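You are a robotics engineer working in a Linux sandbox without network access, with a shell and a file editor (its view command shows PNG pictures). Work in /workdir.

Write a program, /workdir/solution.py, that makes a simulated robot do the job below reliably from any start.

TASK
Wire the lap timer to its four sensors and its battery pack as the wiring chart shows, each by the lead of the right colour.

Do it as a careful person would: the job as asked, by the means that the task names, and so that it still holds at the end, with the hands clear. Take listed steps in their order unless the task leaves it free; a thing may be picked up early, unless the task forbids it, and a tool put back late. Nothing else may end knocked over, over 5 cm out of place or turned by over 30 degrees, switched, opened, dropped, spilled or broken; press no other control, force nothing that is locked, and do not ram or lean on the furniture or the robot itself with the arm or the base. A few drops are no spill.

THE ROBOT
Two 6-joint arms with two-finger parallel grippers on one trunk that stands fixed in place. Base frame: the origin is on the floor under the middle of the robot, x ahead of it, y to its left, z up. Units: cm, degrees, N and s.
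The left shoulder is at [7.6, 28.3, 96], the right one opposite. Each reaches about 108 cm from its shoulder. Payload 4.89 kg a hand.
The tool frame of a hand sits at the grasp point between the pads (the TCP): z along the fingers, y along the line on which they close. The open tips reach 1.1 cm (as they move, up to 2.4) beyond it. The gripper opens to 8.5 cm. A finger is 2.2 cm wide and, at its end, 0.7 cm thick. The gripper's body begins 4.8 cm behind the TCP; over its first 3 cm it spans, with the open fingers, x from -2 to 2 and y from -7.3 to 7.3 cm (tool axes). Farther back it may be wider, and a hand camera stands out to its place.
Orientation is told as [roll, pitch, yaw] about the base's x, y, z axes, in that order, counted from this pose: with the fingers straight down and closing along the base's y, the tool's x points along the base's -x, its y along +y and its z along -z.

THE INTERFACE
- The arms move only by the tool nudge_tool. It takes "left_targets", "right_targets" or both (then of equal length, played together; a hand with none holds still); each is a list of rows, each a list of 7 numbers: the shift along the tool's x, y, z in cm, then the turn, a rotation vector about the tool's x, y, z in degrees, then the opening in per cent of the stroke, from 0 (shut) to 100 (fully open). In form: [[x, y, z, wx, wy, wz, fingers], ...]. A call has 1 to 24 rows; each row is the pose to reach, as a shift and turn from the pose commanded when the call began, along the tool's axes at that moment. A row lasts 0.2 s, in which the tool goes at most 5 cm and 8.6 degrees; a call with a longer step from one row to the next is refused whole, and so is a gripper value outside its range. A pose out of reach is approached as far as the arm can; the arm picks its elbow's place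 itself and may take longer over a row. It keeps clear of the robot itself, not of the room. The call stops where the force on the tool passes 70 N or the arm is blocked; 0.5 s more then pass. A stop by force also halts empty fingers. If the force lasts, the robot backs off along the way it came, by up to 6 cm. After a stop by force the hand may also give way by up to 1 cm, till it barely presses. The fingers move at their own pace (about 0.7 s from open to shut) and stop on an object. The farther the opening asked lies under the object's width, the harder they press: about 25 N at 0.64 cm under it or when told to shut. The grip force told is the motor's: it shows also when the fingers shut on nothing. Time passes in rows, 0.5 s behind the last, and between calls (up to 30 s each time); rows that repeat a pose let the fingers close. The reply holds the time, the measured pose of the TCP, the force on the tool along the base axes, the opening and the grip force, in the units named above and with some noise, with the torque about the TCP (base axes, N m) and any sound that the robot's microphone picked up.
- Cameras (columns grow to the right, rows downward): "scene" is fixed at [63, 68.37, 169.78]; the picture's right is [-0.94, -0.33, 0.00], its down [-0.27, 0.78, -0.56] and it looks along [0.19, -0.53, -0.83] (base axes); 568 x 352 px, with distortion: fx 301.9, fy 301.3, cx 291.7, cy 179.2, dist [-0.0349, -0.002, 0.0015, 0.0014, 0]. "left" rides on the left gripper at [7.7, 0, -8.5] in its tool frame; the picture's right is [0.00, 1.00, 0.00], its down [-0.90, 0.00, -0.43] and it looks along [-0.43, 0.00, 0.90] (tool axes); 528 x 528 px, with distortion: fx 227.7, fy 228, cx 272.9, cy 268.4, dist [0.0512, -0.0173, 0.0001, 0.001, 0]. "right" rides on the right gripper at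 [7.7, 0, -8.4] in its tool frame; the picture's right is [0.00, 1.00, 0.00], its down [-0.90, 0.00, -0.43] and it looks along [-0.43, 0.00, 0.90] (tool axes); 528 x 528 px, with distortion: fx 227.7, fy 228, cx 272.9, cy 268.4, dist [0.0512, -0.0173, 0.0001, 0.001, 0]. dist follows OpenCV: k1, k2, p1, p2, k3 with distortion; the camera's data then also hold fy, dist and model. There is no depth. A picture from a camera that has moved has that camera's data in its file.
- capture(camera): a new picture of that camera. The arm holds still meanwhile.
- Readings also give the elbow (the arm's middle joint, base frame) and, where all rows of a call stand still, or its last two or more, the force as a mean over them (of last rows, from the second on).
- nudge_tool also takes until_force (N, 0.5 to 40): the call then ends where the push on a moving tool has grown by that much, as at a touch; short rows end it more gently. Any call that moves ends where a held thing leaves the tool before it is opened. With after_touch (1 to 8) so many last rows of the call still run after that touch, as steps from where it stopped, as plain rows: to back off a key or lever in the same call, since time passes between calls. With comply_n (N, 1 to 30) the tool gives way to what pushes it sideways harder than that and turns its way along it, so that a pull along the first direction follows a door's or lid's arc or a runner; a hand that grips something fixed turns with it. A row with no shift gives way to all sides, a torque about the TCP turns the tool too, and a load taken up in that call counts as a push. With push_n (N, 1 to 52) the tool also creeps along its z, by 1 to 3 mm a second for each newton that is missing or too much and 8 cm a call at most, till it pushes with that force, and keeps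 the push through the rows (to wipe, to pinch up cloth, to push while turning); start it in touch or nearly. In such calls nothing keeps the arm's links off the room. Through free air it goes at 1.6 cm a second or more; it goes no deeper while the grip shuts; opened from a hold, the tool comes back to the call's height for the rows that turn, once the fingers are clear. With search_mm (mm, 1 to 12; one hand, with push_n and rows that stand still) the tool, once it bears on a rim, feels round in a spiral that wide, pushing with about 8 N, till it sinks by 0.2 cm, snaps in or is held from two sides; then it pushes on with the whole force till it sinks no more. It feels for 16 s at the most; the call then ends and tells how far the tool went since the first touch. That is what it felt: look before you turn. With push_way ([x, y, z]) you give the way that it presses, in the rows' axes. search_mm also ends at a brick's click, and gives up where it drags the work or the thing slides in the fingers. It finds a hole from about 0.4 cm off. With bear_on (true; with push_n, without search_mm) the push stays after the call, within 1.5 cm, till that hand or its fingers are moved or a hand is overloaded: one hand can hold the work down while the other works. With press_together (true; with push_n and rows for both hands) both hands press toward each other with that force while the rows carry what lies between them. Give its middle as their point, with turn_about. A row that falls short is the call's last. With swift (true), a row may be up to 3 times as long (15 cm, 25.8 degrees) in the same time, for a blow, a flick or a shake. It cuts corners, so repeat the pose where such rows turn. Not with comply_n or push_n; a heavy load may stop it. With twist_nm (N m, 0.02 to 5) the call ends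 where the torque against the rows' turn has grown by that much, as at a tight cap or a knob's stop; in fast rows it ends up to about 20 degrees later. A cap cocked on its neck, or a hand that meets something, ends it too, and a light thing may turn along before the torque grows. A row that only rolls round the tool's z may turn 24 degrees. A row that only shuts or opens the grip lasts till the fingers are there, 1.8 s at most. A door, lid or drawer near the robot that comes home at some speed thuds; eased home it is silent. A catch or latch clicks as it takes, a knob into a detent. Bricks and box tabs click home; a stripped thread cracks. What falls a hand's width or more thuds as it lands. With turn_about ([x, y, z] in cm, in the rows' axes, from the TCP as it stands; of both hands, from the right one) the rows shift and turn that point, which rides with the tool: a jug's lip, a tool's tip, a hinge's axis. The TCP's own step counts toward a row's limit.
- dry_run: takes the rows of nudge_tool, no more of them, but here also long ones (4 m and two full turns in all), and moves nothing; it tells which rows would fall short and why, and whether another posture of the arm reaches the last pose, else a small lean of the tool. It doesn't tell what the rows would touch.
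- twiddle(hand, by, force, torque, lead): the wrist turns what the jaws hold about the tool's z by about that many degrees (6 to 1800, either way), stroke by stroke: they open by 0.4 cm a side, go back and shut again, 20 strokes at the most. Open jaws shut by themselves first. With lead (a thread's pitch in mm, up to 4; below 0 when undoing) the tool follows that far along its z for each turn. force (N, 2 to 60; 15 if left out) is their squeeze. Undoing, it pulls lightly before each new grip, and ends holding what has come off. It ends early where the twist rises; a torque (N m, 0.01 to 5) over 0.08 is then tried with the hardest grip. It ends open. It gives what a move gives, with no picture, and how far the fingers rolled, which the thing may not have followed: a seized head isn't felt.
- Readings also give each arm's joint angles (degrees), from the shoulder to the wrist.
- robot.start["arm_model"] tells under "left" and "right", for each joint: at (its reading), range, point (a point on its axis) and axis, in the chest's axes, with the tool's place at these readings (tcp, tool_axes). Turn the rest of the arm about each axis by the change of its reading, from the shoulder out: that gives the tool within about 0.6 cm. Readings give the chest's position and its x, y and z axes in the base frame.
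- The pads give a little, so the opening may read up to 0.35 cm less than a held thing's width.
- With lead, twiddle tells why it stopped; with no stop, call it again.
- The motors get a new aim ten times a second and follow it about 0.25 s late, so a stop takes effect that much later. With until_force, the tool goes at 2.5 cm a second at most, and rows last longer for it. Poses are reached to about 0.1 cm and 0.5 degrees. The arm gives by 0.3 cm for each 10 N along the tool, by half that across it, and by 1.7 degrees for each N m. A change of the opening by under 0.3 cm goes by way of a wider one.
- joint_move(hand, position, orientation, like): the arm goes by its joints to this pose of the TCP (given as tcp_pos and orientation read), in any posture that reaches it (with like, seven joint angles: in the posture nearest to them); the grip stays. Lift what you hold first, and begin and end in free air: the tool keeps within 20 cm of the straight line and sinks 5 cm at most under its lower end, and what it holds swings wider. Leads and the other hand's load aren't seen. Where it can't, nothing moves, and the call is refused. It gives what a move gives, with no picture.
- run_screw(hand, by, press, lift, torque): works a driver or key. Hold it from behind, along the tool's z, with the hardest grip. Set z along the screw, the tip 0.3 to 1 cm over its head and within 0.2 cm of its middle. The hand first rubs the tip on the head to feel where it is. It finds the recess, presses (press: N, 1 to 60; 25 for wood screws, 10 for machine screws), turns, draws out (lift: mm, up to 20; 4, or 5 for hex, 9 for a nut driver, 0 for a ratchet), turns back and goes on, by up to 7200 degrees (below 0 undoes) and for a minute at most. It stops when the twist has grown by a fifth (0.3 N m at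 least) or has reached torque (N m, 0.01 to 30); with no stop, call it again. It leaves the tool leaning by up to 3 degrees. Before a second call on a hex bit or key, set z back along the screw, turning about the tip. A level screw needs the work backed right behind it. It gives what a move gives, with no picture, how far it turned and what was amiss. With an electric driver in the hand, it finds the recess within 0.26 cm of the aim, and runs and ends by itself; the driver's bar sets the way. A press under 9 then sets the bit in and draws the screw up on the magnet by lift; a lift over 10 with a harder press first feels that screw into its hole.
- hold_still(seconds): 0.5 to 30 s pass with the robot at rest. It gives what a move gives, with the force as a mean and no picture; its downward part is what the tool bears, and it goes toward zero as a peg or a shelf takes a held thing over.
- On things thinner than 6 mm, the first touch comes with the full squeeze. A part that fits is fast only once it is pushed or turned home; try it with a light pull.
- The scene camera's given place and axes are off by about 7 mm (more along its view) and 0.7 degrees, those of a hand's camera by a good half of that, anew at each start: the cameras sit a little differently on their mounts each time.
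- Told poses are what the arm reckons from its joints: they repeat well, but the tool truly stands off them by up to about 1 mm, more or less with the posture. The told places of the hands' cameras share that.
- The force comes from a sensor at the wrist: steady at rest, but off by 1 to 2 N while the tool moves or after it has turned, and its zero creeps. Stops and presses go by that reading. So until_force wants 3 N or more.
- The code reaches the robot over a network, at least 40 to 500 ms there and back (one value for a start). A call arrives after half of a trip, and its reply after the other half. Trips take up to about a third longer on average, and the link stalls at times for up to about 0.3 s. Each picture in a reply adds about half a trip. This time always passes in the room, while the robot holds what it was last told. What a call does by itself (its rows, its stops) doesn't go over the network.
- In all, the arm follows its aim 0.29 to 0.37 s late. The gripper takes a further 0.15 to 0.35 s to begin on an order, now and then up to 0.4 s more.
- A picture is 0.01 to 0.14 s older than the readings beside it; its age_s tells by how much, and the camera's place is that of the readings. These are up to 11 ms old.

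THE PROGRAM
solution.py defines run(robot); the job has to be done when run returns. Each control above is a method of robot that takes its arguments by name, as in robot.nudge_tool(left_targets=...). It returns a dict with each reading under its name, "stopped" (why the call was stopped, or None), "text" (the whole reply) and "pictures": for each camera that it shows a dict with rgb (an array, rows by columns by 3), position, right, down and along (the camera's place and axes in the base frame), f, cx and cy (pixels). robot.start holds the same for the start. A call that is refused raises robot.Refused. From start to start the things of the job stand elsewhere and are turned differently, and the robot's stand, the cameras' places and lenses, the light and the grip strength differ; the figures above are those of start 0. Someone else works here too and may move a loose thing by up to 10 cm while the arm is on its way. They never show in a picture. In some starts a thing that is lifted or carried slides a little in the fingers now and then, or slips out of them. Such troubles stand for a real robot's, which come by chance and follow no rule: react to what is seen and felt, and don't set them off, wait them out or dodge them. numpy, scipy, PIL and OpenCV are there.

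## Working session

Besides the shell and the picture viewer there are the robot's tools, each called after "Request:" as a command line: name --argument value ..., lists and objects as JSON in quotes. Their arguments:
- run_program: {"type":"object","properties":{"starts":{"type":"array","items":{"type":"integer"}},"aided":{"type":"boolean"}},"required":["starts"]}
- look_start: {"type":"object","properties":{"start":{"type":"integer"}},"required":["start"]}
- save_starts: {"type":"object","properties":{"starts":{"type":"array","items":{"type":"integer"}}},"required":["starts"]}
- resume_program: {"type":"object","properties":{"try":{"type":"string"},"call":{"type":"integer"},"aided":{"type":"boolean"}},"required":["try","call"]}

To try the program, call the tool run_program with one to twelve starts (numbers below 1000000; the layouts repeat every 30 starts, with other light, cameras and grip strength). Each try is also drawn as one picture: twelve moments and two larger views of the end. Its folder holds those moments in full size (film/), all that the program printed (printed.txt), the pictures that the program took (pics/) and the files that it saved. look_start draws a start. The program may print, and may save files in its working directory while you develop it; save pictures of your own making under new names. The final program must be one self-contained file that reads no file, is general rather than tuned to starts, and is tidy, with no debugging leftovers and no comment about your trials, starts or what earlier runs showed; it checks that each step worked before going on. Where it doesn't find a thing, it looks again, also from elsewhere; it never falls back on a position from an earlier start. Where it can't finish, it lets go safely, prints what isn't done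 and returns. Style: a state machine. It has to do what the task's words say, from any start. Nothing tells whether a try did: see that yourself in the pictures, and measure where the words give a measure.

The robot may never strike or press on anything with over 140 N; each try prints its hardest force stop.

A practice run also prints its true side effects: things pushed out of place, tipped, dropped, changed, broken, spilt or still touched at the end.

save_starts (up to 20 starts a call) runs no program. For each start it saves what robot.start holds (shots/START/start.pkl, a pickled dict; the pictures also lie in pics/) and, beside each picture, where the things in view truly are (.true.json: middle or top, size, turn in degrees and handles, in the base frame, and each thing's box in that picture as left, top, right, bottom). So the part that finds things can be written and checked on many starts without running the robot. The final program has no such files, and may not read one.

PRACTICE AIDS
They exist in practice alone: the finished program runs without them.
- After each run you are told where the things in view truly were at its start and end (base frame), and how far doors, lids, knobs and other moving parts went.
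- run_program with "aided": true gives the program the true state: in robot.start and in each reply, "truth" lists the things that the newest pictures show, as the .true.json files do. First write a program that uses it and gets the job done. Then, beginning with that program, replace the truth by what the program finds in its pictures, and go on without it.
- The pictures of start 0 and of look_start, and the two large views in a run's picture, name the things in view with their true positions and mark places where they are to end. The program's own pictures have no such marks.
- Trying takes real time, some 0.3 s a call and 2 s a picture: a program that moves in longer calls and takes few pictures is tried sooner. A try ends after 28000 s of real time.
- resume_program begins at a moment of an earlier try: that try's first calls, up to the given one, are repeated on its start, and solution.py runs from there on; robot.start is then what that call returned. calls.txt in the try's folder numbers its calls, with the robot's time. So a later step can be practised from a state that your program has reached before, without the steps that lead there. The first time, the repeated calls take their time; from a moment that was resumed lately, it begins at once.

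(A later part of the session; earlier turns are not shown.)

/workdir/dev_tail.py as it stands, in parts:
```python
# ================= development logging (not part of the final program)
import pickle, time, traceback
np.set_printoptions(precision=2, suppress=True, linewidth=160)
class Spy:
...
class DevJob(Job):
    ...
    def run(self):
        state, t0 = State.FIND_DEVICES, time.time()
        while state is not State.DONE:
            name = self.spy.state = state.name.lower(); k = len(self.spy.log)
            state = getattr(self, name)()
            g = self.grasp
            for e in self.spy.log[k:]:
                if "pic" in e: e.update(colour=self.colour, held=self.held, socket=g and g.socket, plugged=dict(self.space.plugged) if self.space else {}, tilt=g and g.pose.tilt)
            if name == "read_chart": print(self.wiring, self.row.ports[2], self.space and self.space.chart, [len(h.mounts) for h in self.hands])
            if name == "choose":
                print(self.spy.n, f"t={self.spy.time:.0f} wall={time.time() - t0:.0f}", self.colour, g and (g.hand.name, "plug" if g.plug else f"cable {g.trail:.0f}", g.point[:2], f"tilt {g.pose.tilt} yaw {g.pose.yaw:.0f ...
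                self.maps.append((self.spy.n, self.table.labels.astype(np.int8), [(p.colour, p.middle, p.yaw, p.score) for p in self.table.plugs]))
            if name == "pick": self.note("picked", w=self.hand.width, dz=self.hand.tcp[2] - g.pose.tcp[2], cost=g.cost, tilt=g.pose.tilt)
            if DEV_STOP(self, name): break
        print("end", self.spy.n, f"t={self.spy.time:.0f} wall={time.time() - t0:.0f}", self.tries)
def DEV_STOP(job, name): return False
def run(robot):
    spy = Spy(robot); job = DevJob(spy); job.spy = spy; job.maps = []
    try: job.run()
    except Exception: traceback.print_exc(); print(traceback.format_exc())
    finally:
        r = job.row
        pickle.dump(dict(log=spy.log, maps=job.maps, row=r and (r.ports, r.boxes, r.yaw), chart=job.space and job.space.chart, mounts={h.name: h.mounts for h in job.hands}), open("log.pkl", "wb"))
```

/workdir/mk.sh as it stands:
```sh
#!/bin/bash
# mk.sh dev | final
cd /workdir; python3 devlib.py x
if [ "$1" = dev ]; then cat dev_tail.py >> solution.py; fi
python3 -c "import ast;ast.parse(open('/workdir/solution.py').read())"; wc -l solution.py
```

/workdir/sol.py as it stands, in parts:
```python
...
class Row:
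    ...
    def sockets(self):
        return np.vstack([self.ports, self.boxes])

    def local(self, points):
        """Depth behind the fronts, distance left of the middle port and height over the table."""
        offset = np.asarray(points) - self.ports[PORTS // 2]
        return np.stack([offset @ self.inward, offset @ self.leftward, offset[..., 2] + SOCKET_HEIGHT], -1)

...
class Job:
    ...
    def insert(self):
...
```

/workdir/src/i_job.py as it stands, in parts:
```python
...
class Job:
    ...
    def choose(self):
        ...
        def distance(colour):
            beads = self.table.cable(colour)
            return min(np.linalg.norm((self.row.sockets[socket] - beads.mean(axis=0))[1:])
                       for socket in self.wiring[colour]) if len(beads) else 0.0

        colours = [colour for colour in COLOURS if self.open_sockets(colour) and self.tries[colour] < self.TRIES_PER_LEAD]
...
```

Request:
run_program --starts '[14,8,1,5]' --aided true

```text
start 14: the program ran to its end; ended at 97 s after 34 calls; force stops 0; side effects: wj blue lead a is still touched; picture: runs/010_start14/film.png
truly, at the start (base frame, cm): blue lead middle [82.3, -51.0, 74.4]; blue plug middle [94.6, -44.8, 74.7], turned -72.0 degrees; blue plug middle [96.5, -50.4, 74.7], turned -76.0 degrees; red lead middle [76.9, 28.3, 74.3]; red plug middle [90.9, 29.6, 74.7], turned -97.0 degrees; red plug middle [90.2, 23.9, 74.7], turned -97.0 degrees; white lead middle [81.3, 49.3, 74.3]; white plug middle [94.6, 53.6, 74.7], turned -84.0 degrees; white plug middle [95.2, 47.8, 74.7], turned -84.0 degrees; green lead middle [88.8, 37.1, 74.3]; green plug middle [101.5, 43.0, 74.7], turned -77.0 degrees; green plug middle [102.8, 37.3, 74.7],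 turned -77.0 degrees; yellow lead middle [88.9, -46.3, 74.3]; yellow plug middle [98.7, -36.7, 74.7], turned -61.0 degrees; yellow plug middle [102.3, -41.5, 74.7], turned -57.0 degrees
truly, at the end (base frame, cm): blue lead middle [73.2, -13.7, 74.8]; blue plug middle [76.5, 5.7, 77.0], turned -92.0 degrees; blue plug middle [81.8, -36.4, 74.7], turned -161.0 degrees; red lead middle [76.9, 28.3, 74.3]; red plug middle [90.9, 29.6, 74.7], turned -97.0 degrees; red plug middle [90.2, 23.9, 74.7], turned -97.0 degrees; white lead middle [81.3, 49.3, 74.3]; white plug middle [94.6, 53.6, 74.7], turned -84.0 degrees; white plug middle [95.2, 47.8, 74.7], turned -84.0 degrees; green lead middle [88.8, 37.1, 74.3]; green plug middle [101.5, 43.0, 74.7], turned -77.0 degrees; green plug middle [102.8, 37.3, 74.7], turned -77.0 degrees; yellow lead middle [85.3, -34.0, 74.3]; yellow plug middle [98.9, -36.4, 74.7], turned -96.0 degrees; yellow plug middle [97.5, -40.1, 74.7], turned -113.0 degrees; wiring chart middle [108.8, -1.1, 92.3], turned -100.0 degrees
ne 1290, in insert
    self.note("aim", hole=hole - self.row.sockets[socket], seen=seen is not None)
    ~~~~~~~~~^^^^^^^^^^^^^^^^^^^^^^^^^^^^^^^^^^^^^^^^^^^^^^^^^^^^^^^^^^^^^^^^^^^^
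  File "solution.py", line 1371, in note
    print("   ", self.spy.n, *words, {k: np.round(v, 2).tolist() for k, v in values.items()})
                                         ~~~~~~~~^^^^^^
    return _wrapfunc(a, 'round', decimals=decimals, out=out)
    return _wrapit(obj, method, *args, **kwds)
    result = getattr(arr, method)(*args, **kwds)
numpy._core._exceptions._UFuncOutputCastingError: Cannot cast ufunc 'multiply' output from dtype('float64') to dtype('bool') with casting rule 'same_kind'
Traceback (most recent call last):
  File "solution.py", line 1390, in run
    try: job.run()
         ~~~~~~~^^
  File "solution.py", line 1376, in run
    state = getattr(self, name)()
  File "solution.py", line 1290, in insert
    self.note("aim", hole=hole - self.row.sockets[socket], seen=seen is not None)
    ~~~~~~~~~^^^^^^^^^^^^^^^^^^^^^^^^^^^^^^^^^^^^^^^^^^^^^^^^^^^^^^^^^^^^^^^^^^^^
  File "solution.py", line 1371, in note
    print("   ", self.spy.n, *words, {k: np.round(v, 2).tolist() for k, v in values.items()})
                                         ~~~~~~~~^^^^^^
numpy._core._exceptions._UFuncOutputCastingError: Cannot cast ufunc 'multiply' output from dtype('float64') to dtype('bool') with casting rule 'same_kind'

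start 8: the program ran to its end; ended at 104 s after 34 calls; force stops 0; side effects: wj blue lead a is still touched; picture: runs/010_start8/film.png
truly, at the start (base frame, cm): blue lead middle [95.1, -52.8, 74.3]; blue plug middle [105.7, -43.7, 74.7], turned -61.0 degrees; blue plug middle [108.5, -48.8, 74.7], turned -61.0 degrees; red lead middle [75.8, 21.7, 74.3]; red plug middle [86.7, 29.9, 74.7], turned -58.0 degrees; red plug middle [89.7, 25.0, 74.7], turned -58.0 degrees; white lead middle [84.0, 59.9, 74.2]; white plug middle [96.7, 54.0, 74.7], turned -128.0 degrees; white plug middle [93.2, 49.4, 74.7], turned -128.0 degrees; green lead middle [89.4, 42.2, 74.3]; green plug middle [103.2, 39.6, 74.7], turned -113.0 degrees; green plug middle [100.9, 34.3, 74.7], turned -113.0 degrees; yellow lead middle [77.1, -45.4, 74.3]; yellow plug middle [89.6, -39.1, 74.7], turned -75.0 degrees; yellow plug middle [91.1, -44.7, 74.7], turned -75.0 degrees
truly, at the end (base frame, cm): blue lead middle [74.4, -13.6, 74.9]; blue plug middle [76.7, 5.8, 77.1], turned -91.0 degrees; blue plug middle [84.6, -35.5, 74.9], turned -156.0 degrees; red lead middle [75.8, 21.7, 74.3]; red plug middle [86.7, 29.9, 74.7], turned -58.0 degrees; red plug middle [89.7, 25.0, 74.7], turned -58.0 degrees; white lead middle [84.0, 59.9, 74.2]; white plug middle [96.7, 54.0, 74.7], turned -128.0 degrees; white plug middle [93.2, 49.4, 74.7], turned -128.0 degrees; green lead middle [89.4, 42.2, 74.3]; green plug middle [103.2, 39.6, 74.7], turned -113.0 degrees; green plug middle [100.9, 34.3, 74.7], turned -113.0 degrees; yellow lead middle [75.7, -40.9, 74.3]; yellow plug middle [85.5, -31.4, 74.6], turned -61.0 degrees; yellow plug middle [86.1, -32.5,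 74.6], turned -61.0 degrees; wiring chart middle [102.9, -4.3, 92.3], turned -75.0 degrees
ne 1290, in insert
    self.note("aim", hole=hole - self.row.sockets[socket], seen=seen is not None)
    ~~~~~~~~~^^^^^^^^^^^^^^^^^^^^^^^^^^^^^^^^^^^^^^^^^^^^^^^^^^^^^^^^^^^^^^^^^^^^
  File "solution.py", line 1371, in note
    print("   ", self.spy.n, *words, {k: np.round(v, 2).tolist() for k, v in values.items()})
                                         ~~~~~~~~^^^^^^
    return _wrapfunc(a, 'round', decimals=decimals, out=out)
    return _wrapit(obj, method, *args, **kwds)
    result = getattr(arr, method)(*args, **kwds)
numpy._core._exceptions._UFuncOutputCastingError: Cannot cast ufunc 'multiply' output from dtype('float64') to dtype('bool') with casting rule 'same_kind'
Traceback (most recent call last):
  File "solution.py", line 1390, in run
    try: job.run()
         ~~~~~~~^^
  File "solution.py", line 1376, in run
    state = getattr(self, name)()
  File "solution.py", line 1290, in insert
    self.note("aim", hole=hole - self.row.sockets[socket], seen=seen is not None)
    ~~~~~~~~~^^^^^^^^^^^^^^^^^^^^^^^^^^^^^^^^^^^^^^^^^^^^^^^^^^^^^^^^^^^^^^^^^^^^
  File "solution.py", line 1371, in note
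    print("   ", self.spy.n, *words, {k: np.round(v, 2).tolist() for k, v in values.items()})
                                         ~~~~~~~~^^^^^^
numpy._core._exceptions._UFuncOutputCastingError: Cannot cast ufunc 'multiply' output from dtype('float64') to dtype('bool') with casting rule 'same_kind'

start 1: the program ran to its end; ended at 103 s after 32 calls; force stops 0; side effects: wj blue lead b is still touched; picture: runs/010_start1/film.png
truly, at the start (base frame, cm): blue lead middle [91.2, -45.8, 74.4]; blue plug middle [104.9, -48.7, 74.7], turned -111.0 degrees; blue plug middle [102.6, -54.0, 74.7], turned -111.0 degrees; red lead middle [72.8, 29.8, 74.3]; red plug middle [86.5, 32.5, 74.7], turned -90.0 degrees; red plug middle [86.5, 26.8, 74.7], turned -90.0 degrees; white lead middle [96.3, 44.3, 74.3]; white plug middle [109.5, 39.6, 74.7], turned -121.0 degrees; white plug middle [106.5, 34.7, 74.7], turned -121.0 degrees; green lead middle [94.5, 28.0, 74.5]; green plug middle [108.1, 23.9, 74.6], turned -123.0 degrees; green plug middle [105.0, 19.0, 74.6], turned -123.0 degrees; yellow lead middle [93.5, -48.6, 74.3]; yellow plug middle [102.7, -38.1, 74.7], turned -57.0 degrees; yellow plug middle [106.3, -42.8, 74.7], turned -53.0 degrees
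truly, at the end (base frame, cm): blue lead middle [76.4, -16.8, 74.7]; blue plug middle [84.5, -39.9, 74.7], turned 25.0 degrees; blue plug middle [76.6, 0.9, 77.1], turned -91.0 degrees; red lead middle [72.8, 29.8, 74.3]; red plug middle [86.5, 32.5, 74.7], turned -90.0 degrees; red plug middle [86.5, 26.8, 74.7], turned -90.0 degrees; white lead middle [96.3, 44.3, 74.3]; white plug middle [109.5, 39.6, 74.7], turned -121.0 degrees; white plug middle [106.5, 34.7, 74.7], turned -121.0 degrees; green lead middle [94.5, 28.0, 74.5]; green plug middle [105.0, 19.0, 74.6], turned -123.0 degrees; yellow lead middle [80.7, -37.3, 74.6]; yellow plug middle [94.7, -36.9, 74.6], turned -96.0 degrees; yellow plug middle [93.8, -38.2, 74.7], turned -92.0 degrees; wiring chart middle [103.1, -11.6, 92.3], turned -73.0 degrees
ne 1290, in insert
    self.note("aim", hole=hole - self.row.sockets[socket], seen=seen is not None)
    ~~~~~~~~~^^^^^^^^^^^^^^^^^^^^^^^^^^^^^^^^^^^^^^^^^^^^^^^^^^^^^^^^^^^^^^^^^^^^
  File "solution.py", line 1371, in note
    print("   ", self.spy.n, *words, {k: np.round(v, 2).tolist() for k, v in values.items()})
                                         ~~~~~~~~^^^^^^
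    return _wrapfunc(a, 'round', decimals=decimals, out=out)
    return _wrapit(obj, method, *args, **kwds)
    result = getattr(arr, method)(*args, **kwds)
numpy._core._exceptions._UFuncOutputCastingError: Cannot cast ufunc 'multiply' output from dtype('float64') to dtype('bool') with casting rule 'same_kind'
Traceback (most recent call last):
  File "solution.py", line 1390, in run
    try: job.run()
         ~~~~~~~^^
  File "solution.py", line 1376, in run
    state = getattr(self, name)()
  File "solution.py", line 1290, in insert
    self.note("aim", hole=hole - self.row.sockets[socket], seen=seen is not None)
    ~~~~~~~~~^^^^^^^^^^^^^^^^^^^^^^^^^^^^^^^^^^^^^^^^^^^^^^^^^^^^^^^^^^^^^^^^^^^^
  File "solution.py", line 1371, in note
    print("   ", self.spy.n, *words, {k: np.round(v, 2).tolist() for k, v in values.items()})
                                         ~~~~~~~~^^^^^^
numpy._core._exceptions._UFuncOutputCastingError: Cannot cast ufunc 'multiply' output from dtype('float64') to dtype('bool') with casting rule 'same_kind'

start 5: the program ran to its end; ended at 97 s after 32 calls; force stops 0; side effects: wj blue lead a is still touched; picture: runs/010_start5/film.png
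truly, at the start (base frame, cm): blue lead middle [78.3, -55.5, 74.3]; blue plug middle [92.0, -58.2, 74.7], turned -113.0 degrees; blue plug middle [89.7, -63.5, 74.7], turned -113.0 degrees; red lead middle [93.7, 27.1, 74.3]; red plug middle [106.5, 21.6, 74.7], turned -125.0 degrees; red plug middle [103.2, 16.9, 74.7], turned -125.0 degrees; white lead middle [78.6, 33.3, 74.4]; white plug middle [91.1, 39.6, 74.7], turned -75.0 degrees; white plug middle [92.6, 34.0, 74.7], turned -73.0 degrees; green lead middle [78.9, 16.5, 74.3]; green plug middle [91.3, 22.2, 74.7], turned -81.0 degrees; green plug middle [92.9, 18.1, 74.7], turned -72.0 degrees; yellow lead middle [95.4, -43.9, 74.3]; yellow plug middle [109.7, -43.4, 74.7], turned -107.0 degrees; yellow plug middle [108.0, -49.0, 74.7], turned -107.0 degrees
truly, at the end (base frame, cm): blue lead middle [63.2, -18.8, 74.5]; blue plug middle [76.3, -4.2, 77.1], turned -90.0 degrees; blue plug middle [67.8, -40.2, 74.6], turned -155.0 degrees; red lead middle [93.7, 27.1, 74.3]; red plug middle [106.5, 21.6, 74.7], turned -125.0 degrees; red plug middle [103.2, 16.9, 74.7], turned -125.0 degrees; white lead middle [78.6, 33.3, 74.4]; white plug middle [91.1, 39.6, 74.7], turned -75.0 degrees; white plug middle [92.6, 34.0, 74.7], turned -73.0 degrees; green lead middle [78.9, 16.5, 74.3]; green plug middle [91.3, 22.2, 74.7], turned -81.0 degrees; green plug middle [92.9, 18.1, 74.7], turned -72.0 degrees; yellow lead middle [95.4, -43.9, 74.3]; yellow plug middle [109.7, -43.4, 74.7], turned -107.0 degrees; yellow plug middle [108.0, -49.0, 74.7], turned -107.0 degrees; wiring chart middle [104.2, -18.1, 92.3], turned -84.0 degrees
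ne 1290, in insert
    self.note("aim", hole=hole - self.row.sockets[socket], seen=seen is not None)
    ~~~~~~~~~^^^^^^^^^^^^^^^^^^^^^^^^^^^^^^^^^^^^^^^^^^^^^^^^^^^^^^^^^^^^^^^^^^^^
  File "solution.py", line 1371, in note
    print("   ", self.spy.n, *words, {k: np.round(v, 2).tolist() for k, v in values.items()})
                                         ~~~~~~~~^^^^^^
    return _wrapfunc(a, 'round', decimals=decimals, out=out)
    return _wrapit(obj, method, *args, **kwds)
    result = getattr(arr, method)(*args, **kwds)
numpy._core._exceptions._UFuncOutputCastingError: Cannot cast ufunc 'multiply' output from dtype('float64') to dtype('bool') with casting rule 'same_kind'
Traceback (most recent call last):
  File "solution.py", line 1390, in run
    try: job.run()
         ~~~~~~~^^
  File "solution.py", line 1376, in run
    state = getattr(self, name)()
  File "solution.py", line 1290, in insert
    self.note("aim", hole=hole - self.row.sockets[socket], seen=seen is not None)
    ~~~~~~~~~^^^^^^^^^^^^^^^^^^^^^^^^^^^^^^^^^^^^^^^^^^^^^^^^^^^^^^^^^^^^^^^^^^^^
  File "solution.py", line 1371, in note
    print("   ", self.spy.n, *words, {k: np.round(v, 2).tolist() for k, v in values.items()})
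                                         ~~~~~~~~^^^^^^
numpy._core._exceptions._UFuncOutputCastingError: Cannot cast ufunc 'multiply' output from dtype('float64') to dtype('bool') with casting rule 'same_kind'
```

```bash
cd /workdir && for s in 14 8 1 5; do grep -v -e '^ *File' -e '~~' runs/010_start$s/printed.txt | head -4 | cut -c1-250; done; ls runs/010_start8/film; cat runs/010_start8/calls.txt | tail -14 | tr '\n' ';'
```

```text
{'blue': (0, 5), 'red': (1, 7), 'white': (2, 6), 'green': (3, 9), 'yellow': (4, 8)} [81.85 -0.98 77.61] [109.09  -1.1   74.13  -9.7 ] [3, 1]
22 t=42 wall=40 blue ('right', 'plug', array([ 94.52, -44.76]), 'tilt 20 yaw 12 back False cost 0.0', 0, None)
    29 picked {'w': 1.32, 'dz': 0.41, 'cost': 2.4, 'tilt': 20}
Traceback (most recent call last):
{'blue': (0, 5), 'red': (1, 7), 'white': (2, 6), 'green': (3, 9), 'yellow': (4, 8)} [81.92 -1.02 77.59] [103.11  -4.25  74.23  14.98] [4, 1]
22 t=43 wall=40 blue ('right', 'plug', array([105.39, -43.69]), 'tilt 25 yaw 28 back False cost 0.2', 0, None)
    29 picked {'w': 1.41, 'dz': -0.01, 'cost': 0.25, 'tilt': 25}
Traceback (most recent call last):
{'blue': (0, 5), 'red': (1, 7), 'white': (2, 6), 'green': (3, 9), 'yellow': (4, 8)} [81.96 -5.85 77.51] [103.45 -11.34  74.    16.83] [5, 2]
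20 t=41 wall=37 blue ('right', 'plug', array([102.47, -53.9 ]), 'tilt 20 yaw -22 back False cost 0.0', 0, None)
    27 picked {'w': 1.4, 'dz': 0.05, 'cost': 0.0, 'tilt': 20}
Traceback (most recent call last):
{'blue': (0, 5), 'red': (1, 7), 'white': (2, 6), 'green': (3, 9), 'yellow': (4, 8)} [ 81.79 -10.96  77.56] [104.3  -18.12  73.92   6.08] [4, 2]
20 t=40 wall=38 blue ('right', 'plug', array([ 92.16, -58.2 ]), 'tilt 20 yaw -22 back False cost 0.0', 0, None)
    27 picked {'w': 1.4, 'dz': 0.11, 'cost': 0.0, 'tilt': 20}
Traceback (most recent call last):
00_0s.png
01_5s.png
02_12s.png
03_19s.png
04_25s.png
05_34s.png
06_49s.png
07_56s.png
08_74s.png
09_89s.png
10_101s.png
11_104s.png
21 43.2 s capture;22 44.1 s capture;23 49.0 s nudge_tool;24 49.1 s capture;25 50.8 s nudge_tool;26 53.4 s nudge_tool;27 55.9 s nudge_tool;28 57.2 s nudge_tool;29 59.0 s nudge_tool;30 73.5 s nudge_tool;31 89.2 s nudge_tool;32 100.8 s nudge_tool;33 103.3 s nudge_tool;34 103.5 s capture;
```

View /workdir/runs/010_start8/film.png

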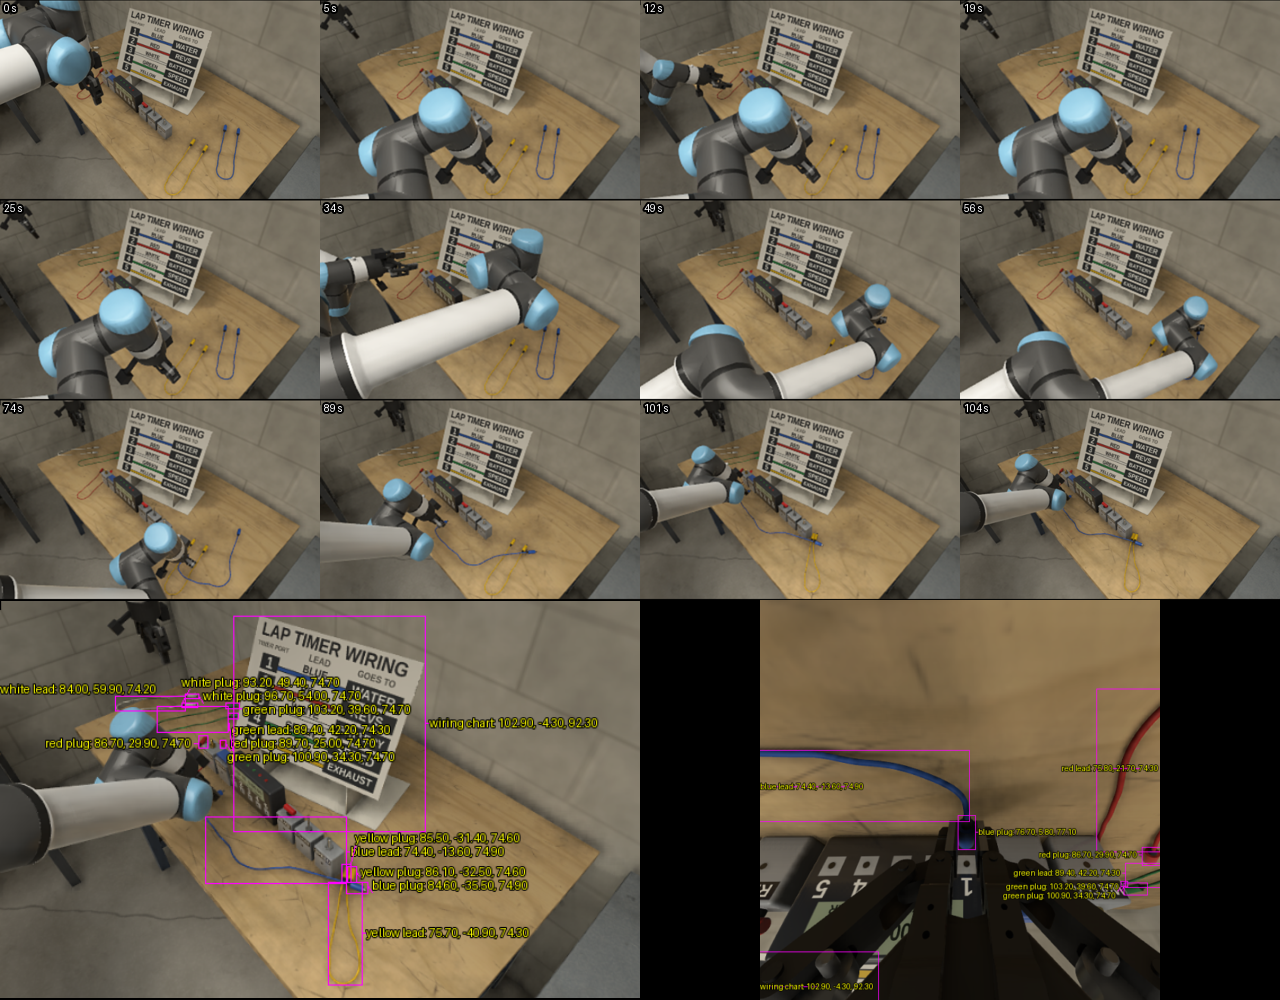

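```bash
cd /workdir && python3 - <<'E'
s=open('dev_tail.py').read()
s=s.replace("import pickle, time, traceback\n","import pickle, time, traceback, builtins\nDEV = open('dev.txt', 'w')\ndef print(*a): builtins.print(*a, file=DEV, flush=True)\n")
s=s.replace("np.round(v, 2).tolist()","np.round(np.asarray(v, float), 2).tolist()")
s=s.replace("traceback.print_exc(); print(traceback.format_exc())","builtins.print('CRASH'); print(traceback.format_exc())")
s=s.replace('''        print("end",''','''        builtins.print(self.tries, len(self.space.plugged))
        print("end",''')
open('dev_tail.py','w').write(s)
s=open('src/i_job.py').read()
s=s.replace('''            return min(np.linalg.norm((self.row.sockets[socket] - beads.mean(axis=0))[1:])
                       for socket in self.wiring[colour]) if len(beads) else 0.0
''','''            side = self.row.local(beads.mean(axis=0))[1] if len(beads) else 0.0
            return -abs(side) - (0 if side < 0 else 100)
''')
open('src/i_job.py','w').write(s)
E
./mk.sh dev
```

```text
1397 solution.py
```

Request:
run_program --starts '[14,8,1,5]' --aided true

```text
start 14: the program ran to its end; ended at 125 s after 65 calls; force stops 0; side effects: none; picture: runs/011_start14/film.png
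truly, at the start (base frame, cm): blue lead middle [82.3, -51.0, 74.4]; blue plug middle [94.6, -44.8, 74.7], turned -72.0 degrees; blue plug middle [96.5, -50.4, 74.7], turned -76.0 degrees; red lead middle [76.9, 28.3, 74.3]; red plug middle [90.9, 29.6, 74.7], turned -97.0 degrees; red plug middle [90.2, 23.9, 74.7], turned -97.0 degrees; white lead middle [81.3, 49.3, 74.3]; white plug middle [94.6, 53.6, 74.7], turned -84.0 degrees; white plug middle [95.2, 47.8, 74.7], turned -84.0 degrees; green lead middle [88.8, 37.1, 74.3]; green plug middle [101.5, 43.0, 74.7], turned -77.0 degrees; green plug middle [102.8, 37.3, 74.7], turned -77.0 degrees; yellow lead middle [88.9, -46.3, 74.3]; yellow plug middle [98.7, -36.7, 74.7], turned -61.0 degrees; yellow plug middle [102.3, -41.5, 74.7], turned -57.0 degrees
truly, at the end (base frame, cm): blue lead middle [82.3, -51.0, 74.4]; blue plug middle [94.6, -44.8, 74.7], turned -72.0 degrees; blue plug middle [96.5, -50.4, 74.7], turned -76.0 degrees; red lead middle [76.9, 28.3, 74.3]; red plug middle [90.9, 29.6, 74.7], turned -97.0 degrees; red plug middle [90.2, 23.9, 74.7], turned -97.0 degrees; white lead middle [81.3, 49.3, 74.3]; white plug middle [94.6, 53.6, 74.7], turned -84.0 degrees; white plug middle [95.2, 47.8, 74.7], turned -84.0 degrees; green lead middle [88.8, 37.1, 74.3]; green plug middle [101.5, 43.0, 74.7], turned -77.0 degrees; green plug middle [102.8, 37.3, 74.7], turned -77.0 degrees; yellow lead middle [88.9, -46.3, 74.3]; yellow plug middle [98.7, -36.7, 74.7], turned -61.0 degrees; yellow plug middle [102.3, -41.5, 74.7], turned -57.0 degrees
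CRASH

start 8: the program ran to its end; ended at 915 s after 320 calls; force stops 0; side effects: none; picture: runs/011_start8/film.png
truly, at the start (base frame, cm): blue lead middle [95.1, -52.8, 74.3]; blue plug middle [105.7, -43.7, 74.7], turned -61.0 degrees; blue plug middle [108.5, -48.8, 74.7], turned -61.0 degrees; red lead middle [75.8, 21.7, 74.3]; red plug middle [86.7, 29.9, 74.7], turned -58.0 degrees; red plug middle [89.7, 25.0, 74.7], turned -58.0 degrees; white lead middle [84.0, 59.9, 74.2]; white plug middle [96.7, 54.0, 74.7], turned -128.0 degrees; white plug middle [93.2, 49.4, 74.7], turned -128.0 degrees; green lead middle [89.4, 42.2, 74.3]; green plug middle [103.2, 39.6, 74.7], turned -113.0 degrees; green plug middle [100.9, 34.3, 74.7], turned -113.0 degrees; yellow lead middle [77.1, -45.4, 74.3]; yellow plug middle [89.6, -39.1, 74.7], turned -75.0 degrees; yellow plug middle [91.1, -44.7, 74.7], turned -75.0 degrees
truly, at the end (base frame, cm): blue lead middle [69.3, 8.9, 75.7]; blue plug middle [80.5, 5.8, 77.6], turned -91.0 degrees; blue plug middle [80.4, 18.0, 77.5], turned -95.0 degrees; red lead middle [71.4, -9.2, 75.8]; red plug middle [80.6, 2.4, 77.6], turned -89.0 degrees; red plug middle [80.6, -14.5, 77.6], turned -90.0 degrees; white lead middle [68.9, 5.9, 75.6]; white plug middle [80.6, 11.5, 77.6], turned -90.0 degrees; white plug middle [80.6, -1.0, 77.5], turned -90.0 degrees; green lead middle [69.9, -15.3, 75.5]; green plug middle [80.6, -27.5, 77.5], turned -91.0 degrees; green plug middle [80.6, -4.4, 77.6], turned -90.0 degrees; yellow lead middle [72.5, -8.6, 75.4]; yellow plug middle [80.6, -7.8, 77.6], turned -89.0 degrees; yellow plug middle [80.6, -21.0, 77.6], turned -91.0 degrees
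{'red': 4, 'green': 3, 'blue': 3, 'yellow': 2, 'white': 2} 10

start 1: the program ran to its end; ended at 1096 s after 412 calls; force stops 0; side effects: none; picture: runs/011_start1/film.png
truly, at the start (base frame, cm): blue lead middle [91.2, -45.8, 74.4]; blue plug middle [104.9, -48.7, 74.7], turned -111.0 degrees; blue plug middle [102.6, -54.0, 74.7], turned -111.0 degrees; red lead middle [72.8, 29.8, 74.3]; red plug middle [86.5, 32.5, 74.7], turned -90.0 degrees; red plug middle [86.5, 26.8, 74.7], turned -90.0 degrees; white lead middle [96.3, 44.3, 74.3]; white plug middle [109.5, 39.6, 74.7], turned -121.0 degrees; white plug middle [106.5, 34.7, 74.7], turned -121.0 degrees; green lead middle [94.5, 28.0, 74.5]; green plug middle [108.1, 23.9, 74.6], turned -123.0 degrees; green plug middle [105.0, 19.0, 74.6], turned -123.0 degrees; yellow lead middle [93.5, -48.6, 74.3]; yellow plug middle [102.7, -38.1, 74.7], turned -57.0 degrees; yellow plug middle [106.3, -42.8, 74.7], turned -53.0 degrees
truly, at the end (base frame, cm): blue lead middle [78.5, -1.9, 76.7]; blue plug middle [80.5, 12.9, 77.6], turned 91.0 degrees; blue plug middle [80.5, 0.8, 77.6], turned -90.0 degrees; red lead middle [70.6, -13.6, 76.1]; red plug middle [80.6, -2.6, 77.6], turned -90.0 degrees; red plug middle [80.6, -19.5, 77.6], turned -90.0 degrees; white lead middle [68.3, 1.4, 75.4]; white plug middle [80.6, -6.0, 77.6], turned -90.0 degrees; white plug middle [80.6, 6.5, 77.5], turned -90.0 degrees; green lead middle [69.8, -20.5, 75.5]; green plug middle [80.6, -32.5, 77.5], turned -90.0 degrees; green plug middle [80.6, -9.4, 77.6], turned -90.0 degrees; yellow lead middle [78.3, -21.2, 75.0]; yellow plug middle [82.0, -37.7, 74.7], turned -177.0 degrees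; yellow plug middle [80.4, -26.0, 77.4], turned -91.0 degrees
{'red': 6, 'green': 3, 'blue': 3, 'yellow': 14, 'white': 2} 9

start 5: the program ran to its end; ended at 1196 s after 445 calls; force stops 0; side effects: none; picture: runs/011_start5/film.png
truly, at the start (base frame, cm): blue lead middle [78.3, -55.5, 74.3]; blue plug middle [92.0, -58.2, 74.7], turned -113.0 degrees; blue plug middle [89.7, -63.5, 74.7], turned -113.0 degrees; red lead middle [93.7, 27.1, 74.3]; red plug middle [106.5, 21.6, 74.7], turned -125.0 degrees; red plug middle [103.2, 16.9, 74.7], turned -125.0 degrees; white lead middle [78.6, 33.3, 74.4]; white plug middle [91.1, 39.6, 74.7], turned -75.0 degrees; white plug middle [92.6, 34.0, 74.7], turned -73.0 degrees; green lead middle [78.9, 16.5, 74.3]; green plug middle [91.3, 22.2, 74.7], turned -81.0 degrees; green plug middle [92.9, 18.1, 74.7], turned -72.0 degrees; yellow lead middle [95.4, -43.9, 74.3]; yellow plug middle [109.7, -43.4, 74.7], turned -107.0 degrees; yellow plug middle [108.0, -49.0, 74.7], turned -107.0 degrees
truly, at the end (base frame, cm): blue lead middle [69.2, -0.9, 76.0]; blue plug middle [80.6, 8.0, 77.6], turned 89.0 degrees; blue plug middle [80.6, -4.2, 77.6], turned -90.0 degrees; red lead middle [69.2, -14.2, 75.8]; red plug middle [80.6, -24.5, 77.6], turned -90.0 degrees; red plug middle [80.6, -7.6, 77.6], turned -90.0 degrees; white lead middle [68.6, -3.5, 75.6]; white plug middle [80.6, -11.0, 77.6], turned -90.0 degrees; white plug middle [80.6, 1.5, 77.6], turned -90.0 degrees; green lead middle [70.2, -25.9, 75.7]; green plug middle [80.6, -37.5, 77.6], turned -90.0 degrees; green plug middle [80.6, -14.4, 77.6], turned -90.0 degrees; yellow lead middle [70.1, -21.9, 75.5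]; yellow plug middle [80.6, -17.8, 77.6], turned -90.0 degrees; yellow plug middle [80.6, -31.0, 77.6], turned -90.0 degrees
{'red': 2, 'green': 2, 'blue': 8, 'yellow': 4, 'white': 2} 10
```

```bash
cd /workdir; cat > show.py <<'E'
import sys,re
for d in sys.argv[1:]:
    t=open(f'runs/{d}/dev.txt').read()
    t=re.sub(r"array\(|np\.float64|\(|\)|'|\{|\}|,","",t); t=re.sub(r" +"," ",t)
    t=t.replace(" back False","").replace(" None","").replace("seen: 1.0","").replace("hole: ","").replace("[heard: snap]","SNAP")
    t=re.sub(r" insert[^\n]*SNAP\n \d+ push"," SNAP",t); t=re.sub(r"\n (?=\d)"," | ",t)
    print('==',d); print(t)
E
python3 show.py 011_start14 011_start8 011_start1 | cut -c1-420
```

```text
== 011_start14
The wiring chart could not be read.
None [82.16 -1.19 77.57] [5 5]
Not done: the red green blue yellow white leads.
Traceback most recent call last:
 File "solution.py" line 1393 in run
 try: job.run
 ~~~~~~~^^
 File "solution.py" line 1388 in run
 builtins.printself.tries lenself.space.plugged
 ^^^^^^^^^^^^^^^^^^
AttributeError:Type object has no attribute plugged


== 011_start8
blue: 0 5 red: 1 7 white: 2 6 green: 3 9 yellow: 4 8 [81.93 -1.02 77.6 ] [103.05 -4.26 74.21 15.16] [3 2]
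22 t=43 wall=47 yellow right plug [ 91.2 -44.83] tilt 20 yaw 8 cost 0.0 8 | 29 picked w: 1.41 dz: -0.0 cost: 0.0 tilt: 20.0 | 33 aim [-0.0 -0.03 -0.06]  | 35 SNAP gap: -1.12
42 t=104 wall=137 yellow right plug [ 74.59 -37.85] tilt 20 yaw -52 cost 0.0 4 | 49 picked w: 1.32 dz: 0.02 cost: 0.0 tilt: 20.0 | 53 aim [0.0 0.0 -0.09]  | 55 SNAP gap: -0.9
62 t=161 wall=213 blue right plug [105.44 -43.65] tilt 25 yaw 28 cost 2.0 0 | 69 picked w: 1.41 dz: 0.01 cost: 0.25 tilt: 25.0 | 74 aim [0.0 0.06 -0.09]  | 76 SNAP gap: -0.93
83 t=239 wall=333 blue left cable 17 [ 71.16 -18.02] tilt 0 yaw -35 cost 10.0 [67.03 26.04] -35 | 91 picked w: 0.33 dz: 0.04 cost: 10.0 tilt: 0.0
104 t=303 wall=448 blue left plug [65.01 13.1 ] tilt 20 yaw 70 cost 0.1 5 | 111 picked w: 1.28 dz: -0.0 cost: 0.0 tilt: 20.0 | 115 aim [0.0 0.0 0.0]  | 117 SNAP gap: -0.9
124 t=352 wall=506 red left plug [89.83 30.89] tilt 20 yaw 26 cost 0.0 1 | 131 picked w: 1.41 dz: -0.0 cost: 0.0 tilt: 20.0 | 135 aim [-0.0 -0.03 0.03]  | 137 SNAP gap: -1.09
144 t=413 wall=585 red left cable 4 [74.79 16.55] tilt 30 yaw 57 cost 10.0 [68.42 33.32] 57 | 151 picked w: 0.33 dz: 0.04 cost: 10.0 tilt: 30.0 | 152 carry stopped in row 3 left hand: the force on the tool changed by as much as was asked; the commanded pose now lies on the rows line as far along as the tool got []
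red lead: it caught on something | 153 let_go stopped in row 1 left hand: the force on the tool changed by as much as was asked; the commanded pose now lies on the rows line as far along as the tool got [] | 156 let_go stopped in row 9 left hand: the force on the tool changed by as much as was asked; the commanded pose now lies on the rows line as far along as the tool got []
163 t=452 wall=635 red left cable 13 [70.34 9.52] tilt 0 yaw -114 cost 10.0 [66.91 -8.46] -114 | 171 picked w: 0.33 dz: 0.05 cost: 10.0 tilt: 0.0
185 t=507 wall=753 red left plug [71.57 7.07] tilt 20 yaw 88 cost 0.0 7 | 192 picked w: 1.32 dz: -0.01 cost: 0.0 tilt: 20.0 | 196 aim [-0.0 -0.03 0.03]  | 198 SNAP gap: -1.12
205 t=562 wall=875 green left plug [101.16 34.15] tilt 20 yaw -24 cost 0.0 3 | 212 picked w: 1.41 dz: 0.03 cost: 0.0 tilt: 20.0 | 217 aim [0.0 0.0 0.03]  | 219 SNAP gap: -1.21
226 t=634 wall=1031 green left plug [86.57 30.27] tilt 20 yaw 44 cost 3.0 [75.3 29.76] 45 | 233 picked w: 1.28 dz: -0.0 cost: 3.0 tilt: 20.0
247 t=686 wall=1107 green right plug [71.18 30.46] tilt 20 yaw 60 cost 0.3 9 | 255 picked w: 1.32 dz: 0.02 cost: 0.3 tilt: 20.0 | 260 aim [0.0 0.0 -0.06]  | 262 SNAP gap: -0.97
269 t=757 wall=1211 white left plug [96.84 53.83] tilt 20 yaw -34 cost 0.0 6 | 276 picked w: 1.32 dz: 0.04 cost: 0.0 tilt: 20.0 | 281 aim [0.0 0.03 0.0]  | 283 SNAP gap: -1.06
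290 t=829 wall=1299 white left plug [74.27 37.82] tilt 20 yaw 68 cost 0.0 2 | 297 picked w: 1.32 dz: 0.01 cost: 0.0 tilt: 20.0 | 302 aim [0.0 0.0 0.0]  | 304 SNAP gap: -0.86
311 t=891 wall=1380 white left plug [74.09 37.86] tilt 20 yaw 68 cost 0.0 2
All five leads are plugged in.
end 320 t=914 wall=1398 red: 4 green: 3 blue: 3 yellow: 2 white: 2

== 011_start1
blue: 0 5 red: 1 7 white: 2 6 green: 3 9 yellow: 4 8 [81.92 -5.85 77.52] [103.44 -11.36 74. 16.57] [5 2]
20 t=40 wall=40 blue right plug [102.49 -53.97] tilt 20 yaw -22 cost 0.0 0 | 27 picked w: 1.4 dz: 0.06 cost: 0.0 tilt: 20.0 | 32 aim [-0.0 -0.15 0.03]  | 34 SNAP gap: -1.03
41 t=119 wall=170 blue right plug [ 84.37 -39.98] tilt 20 yaw 124 back True cost 4.9 [ 74.37 -28.77] -90 | 49 picked w: 1.36 dz: 0.15 cost: 5.9 tilt: 20.0 | 51 carry stopped in row 17 right hand: the force on the tool changed by as much as was asked; the commanded pose now lies on the rows line as far along as the tool got []
blue lead: it caught on something | 54 let_go stopped in row 7 right hand: the force on the tool changed by as much as was asked; the commanded pose now lies on the rows line as far along as the tool got []
61 t=170 wall=246 blue right plug [ 70.49 -40.1 ] tilt 20 yaw 134 cost 3.5 5 | 69 picked w: 1.33 dz: 0.11 cost: 1.8 tilt: 20.0 | 74 aim [-0.0 -0.15 -0.03]  | 76 SNAP gap: -1.1
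83 t=244 wall=375 yellow right plug [ 73.56 -28.99] tilt 20 yaw -70 cost 0.0 8 | 90 picked w: 1.36 dz: 0.1 cost: 0.0 tilt: 20.0 | 94 aim [-0.0 -0.09 0.03]  | 96 SNAP gap: -1.08
103 t=291 wall=437 yellow right plug [ 82.17 -37.68] tilt 20 yaw 110 back True cost 4.1 [ 76.58 -41.08] 135
yellow lead: it is not where it was seen
114 t=313 wall=453 yellow right plug [ 82.24 -37.65] tilt 20 yaw 104 back True cost 4.0 [ 76.58 -41.08] 135
yellow lead: it is not where it was seen
125 t=335 wall=471 yellow
130 t=345 wall=480 yellow
135 t=355 wall=489 yellow
140 t=364 wall=498 yellow
147 t=378 wall=509 green left plug [105.01 19.04] tilt 30 yaw -32 cost 0.5 3 | 154 picked w: 1.27 dz: 0.13 cost: 0.5 tilt: 30.0 | 159 aim [0.0 0.0 0.03]  | 161 SNAP gap: -1.12
166 t=449 wall=614 green left plug [87.8 22.74] tilt 10 yaw 34 cost 3.5 [75.29 22.67] 0 | 173 picked w: 1.27 dz: 0.13 cost: 3.5 tilt: 10.0
185 t=497 wall=686 green right plug [71.54 22.94] tilt 20 yaw 54 cost 0.3 9 | 193 picked w: 1.36 dz: 0.14 cost: 0.3 tilt: 20.0 | 198 aim [0.0 0.03 0.06]  | 200 SNAP gap: -1.09
207 t=568 wall=846 red left plug [82.11 26.01] tilt 20 yaw 8 back True cost 4.6 [76.74 23.41] -135
red lead: it is not where it was seen
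214 t=580 wall=862 red left plug [86.31 26.6 ] tilt 20 yaw -2 cost 6.0 1
red lead: the fingers did not get down beside it | 218 picked w: 2.91 dz: 1.42 cost: 6.0 tilt: 20.0
225 t=600 wall=889 red left plug [86.37 26.86] tilt 20 yaw -2 cost 8.0 1
red lead: the fingers did not get down beside it | 229 picked w: 2.2 dz: 1.43 cost: 6.7 tilt: 20.0
236 t=623 wall=919 red left cable 6 [81.01 29.28] tilt 0 yaw -14 cost 10.0 [76.03 37.67] -14 | 243 picked w: 0.31 dz: 0.15 cost: 10.0 tilt: 0.0
255 t=672 wall=1022 red left plug [75.14 36.94] tilt 20 yaw -14 cost 0.0 1 | 262 picked w: 1.27 dz: 0.12 cost: 0.0 tilt: 20.0 | 266 aim [-0.0 -0.03 0.03]  | 268 SNAP gap: -0.96
273 t=729 wall=1119 red left plug [71.26 19.95] tilt 20 yaw 68 cost 0.0 7 | 280 picked w: 1.4 dz: 0.13 cost: 0.0 tilt: 20.0 | 285 aim [0.0 0.03 0.09]  | 287 SNAP gap: -1.22
293 t=791 wall=1203 white left plug [106.39 34.64] tilt 25 yaw -30 cost 0.2 6 | 300 picked w: 1.4 dz: 0.14 cost: 0.5 tilt: 30.0 | 305 aim [0.0 0.03 0.03]  | 307 push gap: -1.0 | 310 aim [0.0 0.03 0.03] seen: 0.0 | 312 push gap: -0.96 | 315 aim [0.0 0.03 0.03] seen: 0.0 | 317 push gap: -1.09 | 320 aim [0.0 0.03 0.03] seen: 0.0 | 322 SNAP gap: -1.33
327 t=888 wall=1337 white left plug [91.64 37.08] tilt 20 yaw 32 cost 0.0 2 | 334 picked w: 1.4 dz: 0.12 cost: 0.0 tilt: 20.0 | 339 aim [0.0 0.0 0.06]  | 341 SNAP gap: -1.09
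346 t=956 wall=1433 yellow left cable 17 [ 75.85 -23.86] tilt 30 yaw -9 cost 10.0 [ 66.66 -11.77] -9
yellow lead: the fingers shut to 0.00 cm | 354 picked w: 0.0 dz: 0.59 cost: 10.0 tilt: 30.0
360 t=985 wall=1464 yellow right cable 20 [ 73.71 -23.12] tilt 0 yaw -60 cost 10.0 [69.92 -8.82] -60 | 367 picked w: 0.28 dz: 0.12 cost: 10.0 tilt: 0.0 | 368 carry stopped in row 7 right hand: the force on the tool changed by as much as was asked; the commanded pose now lies on the rows line as far along as the tool got []
yellow lead: it caught on something | 371 let_go stopped in row 8 right hand: the force on the tool changed by as much as was asked; the commanded pose now lies on the rows line as far along as the tool got []
378 t=1024 wall=1508 yellow
383 t=1034 wall=1516 yellow
388 t=1044 wall=1523 yellow
393 t=1053 wall=1532 yellow
398 t=1063 wall=1540 yellow
403 t=1072 wall=1548 yellow
Not done: the yellow leads.
end 412 t=1096 wall=1567 red: 6 green: 3 blue: 3 yellow: 14 white: 2
```

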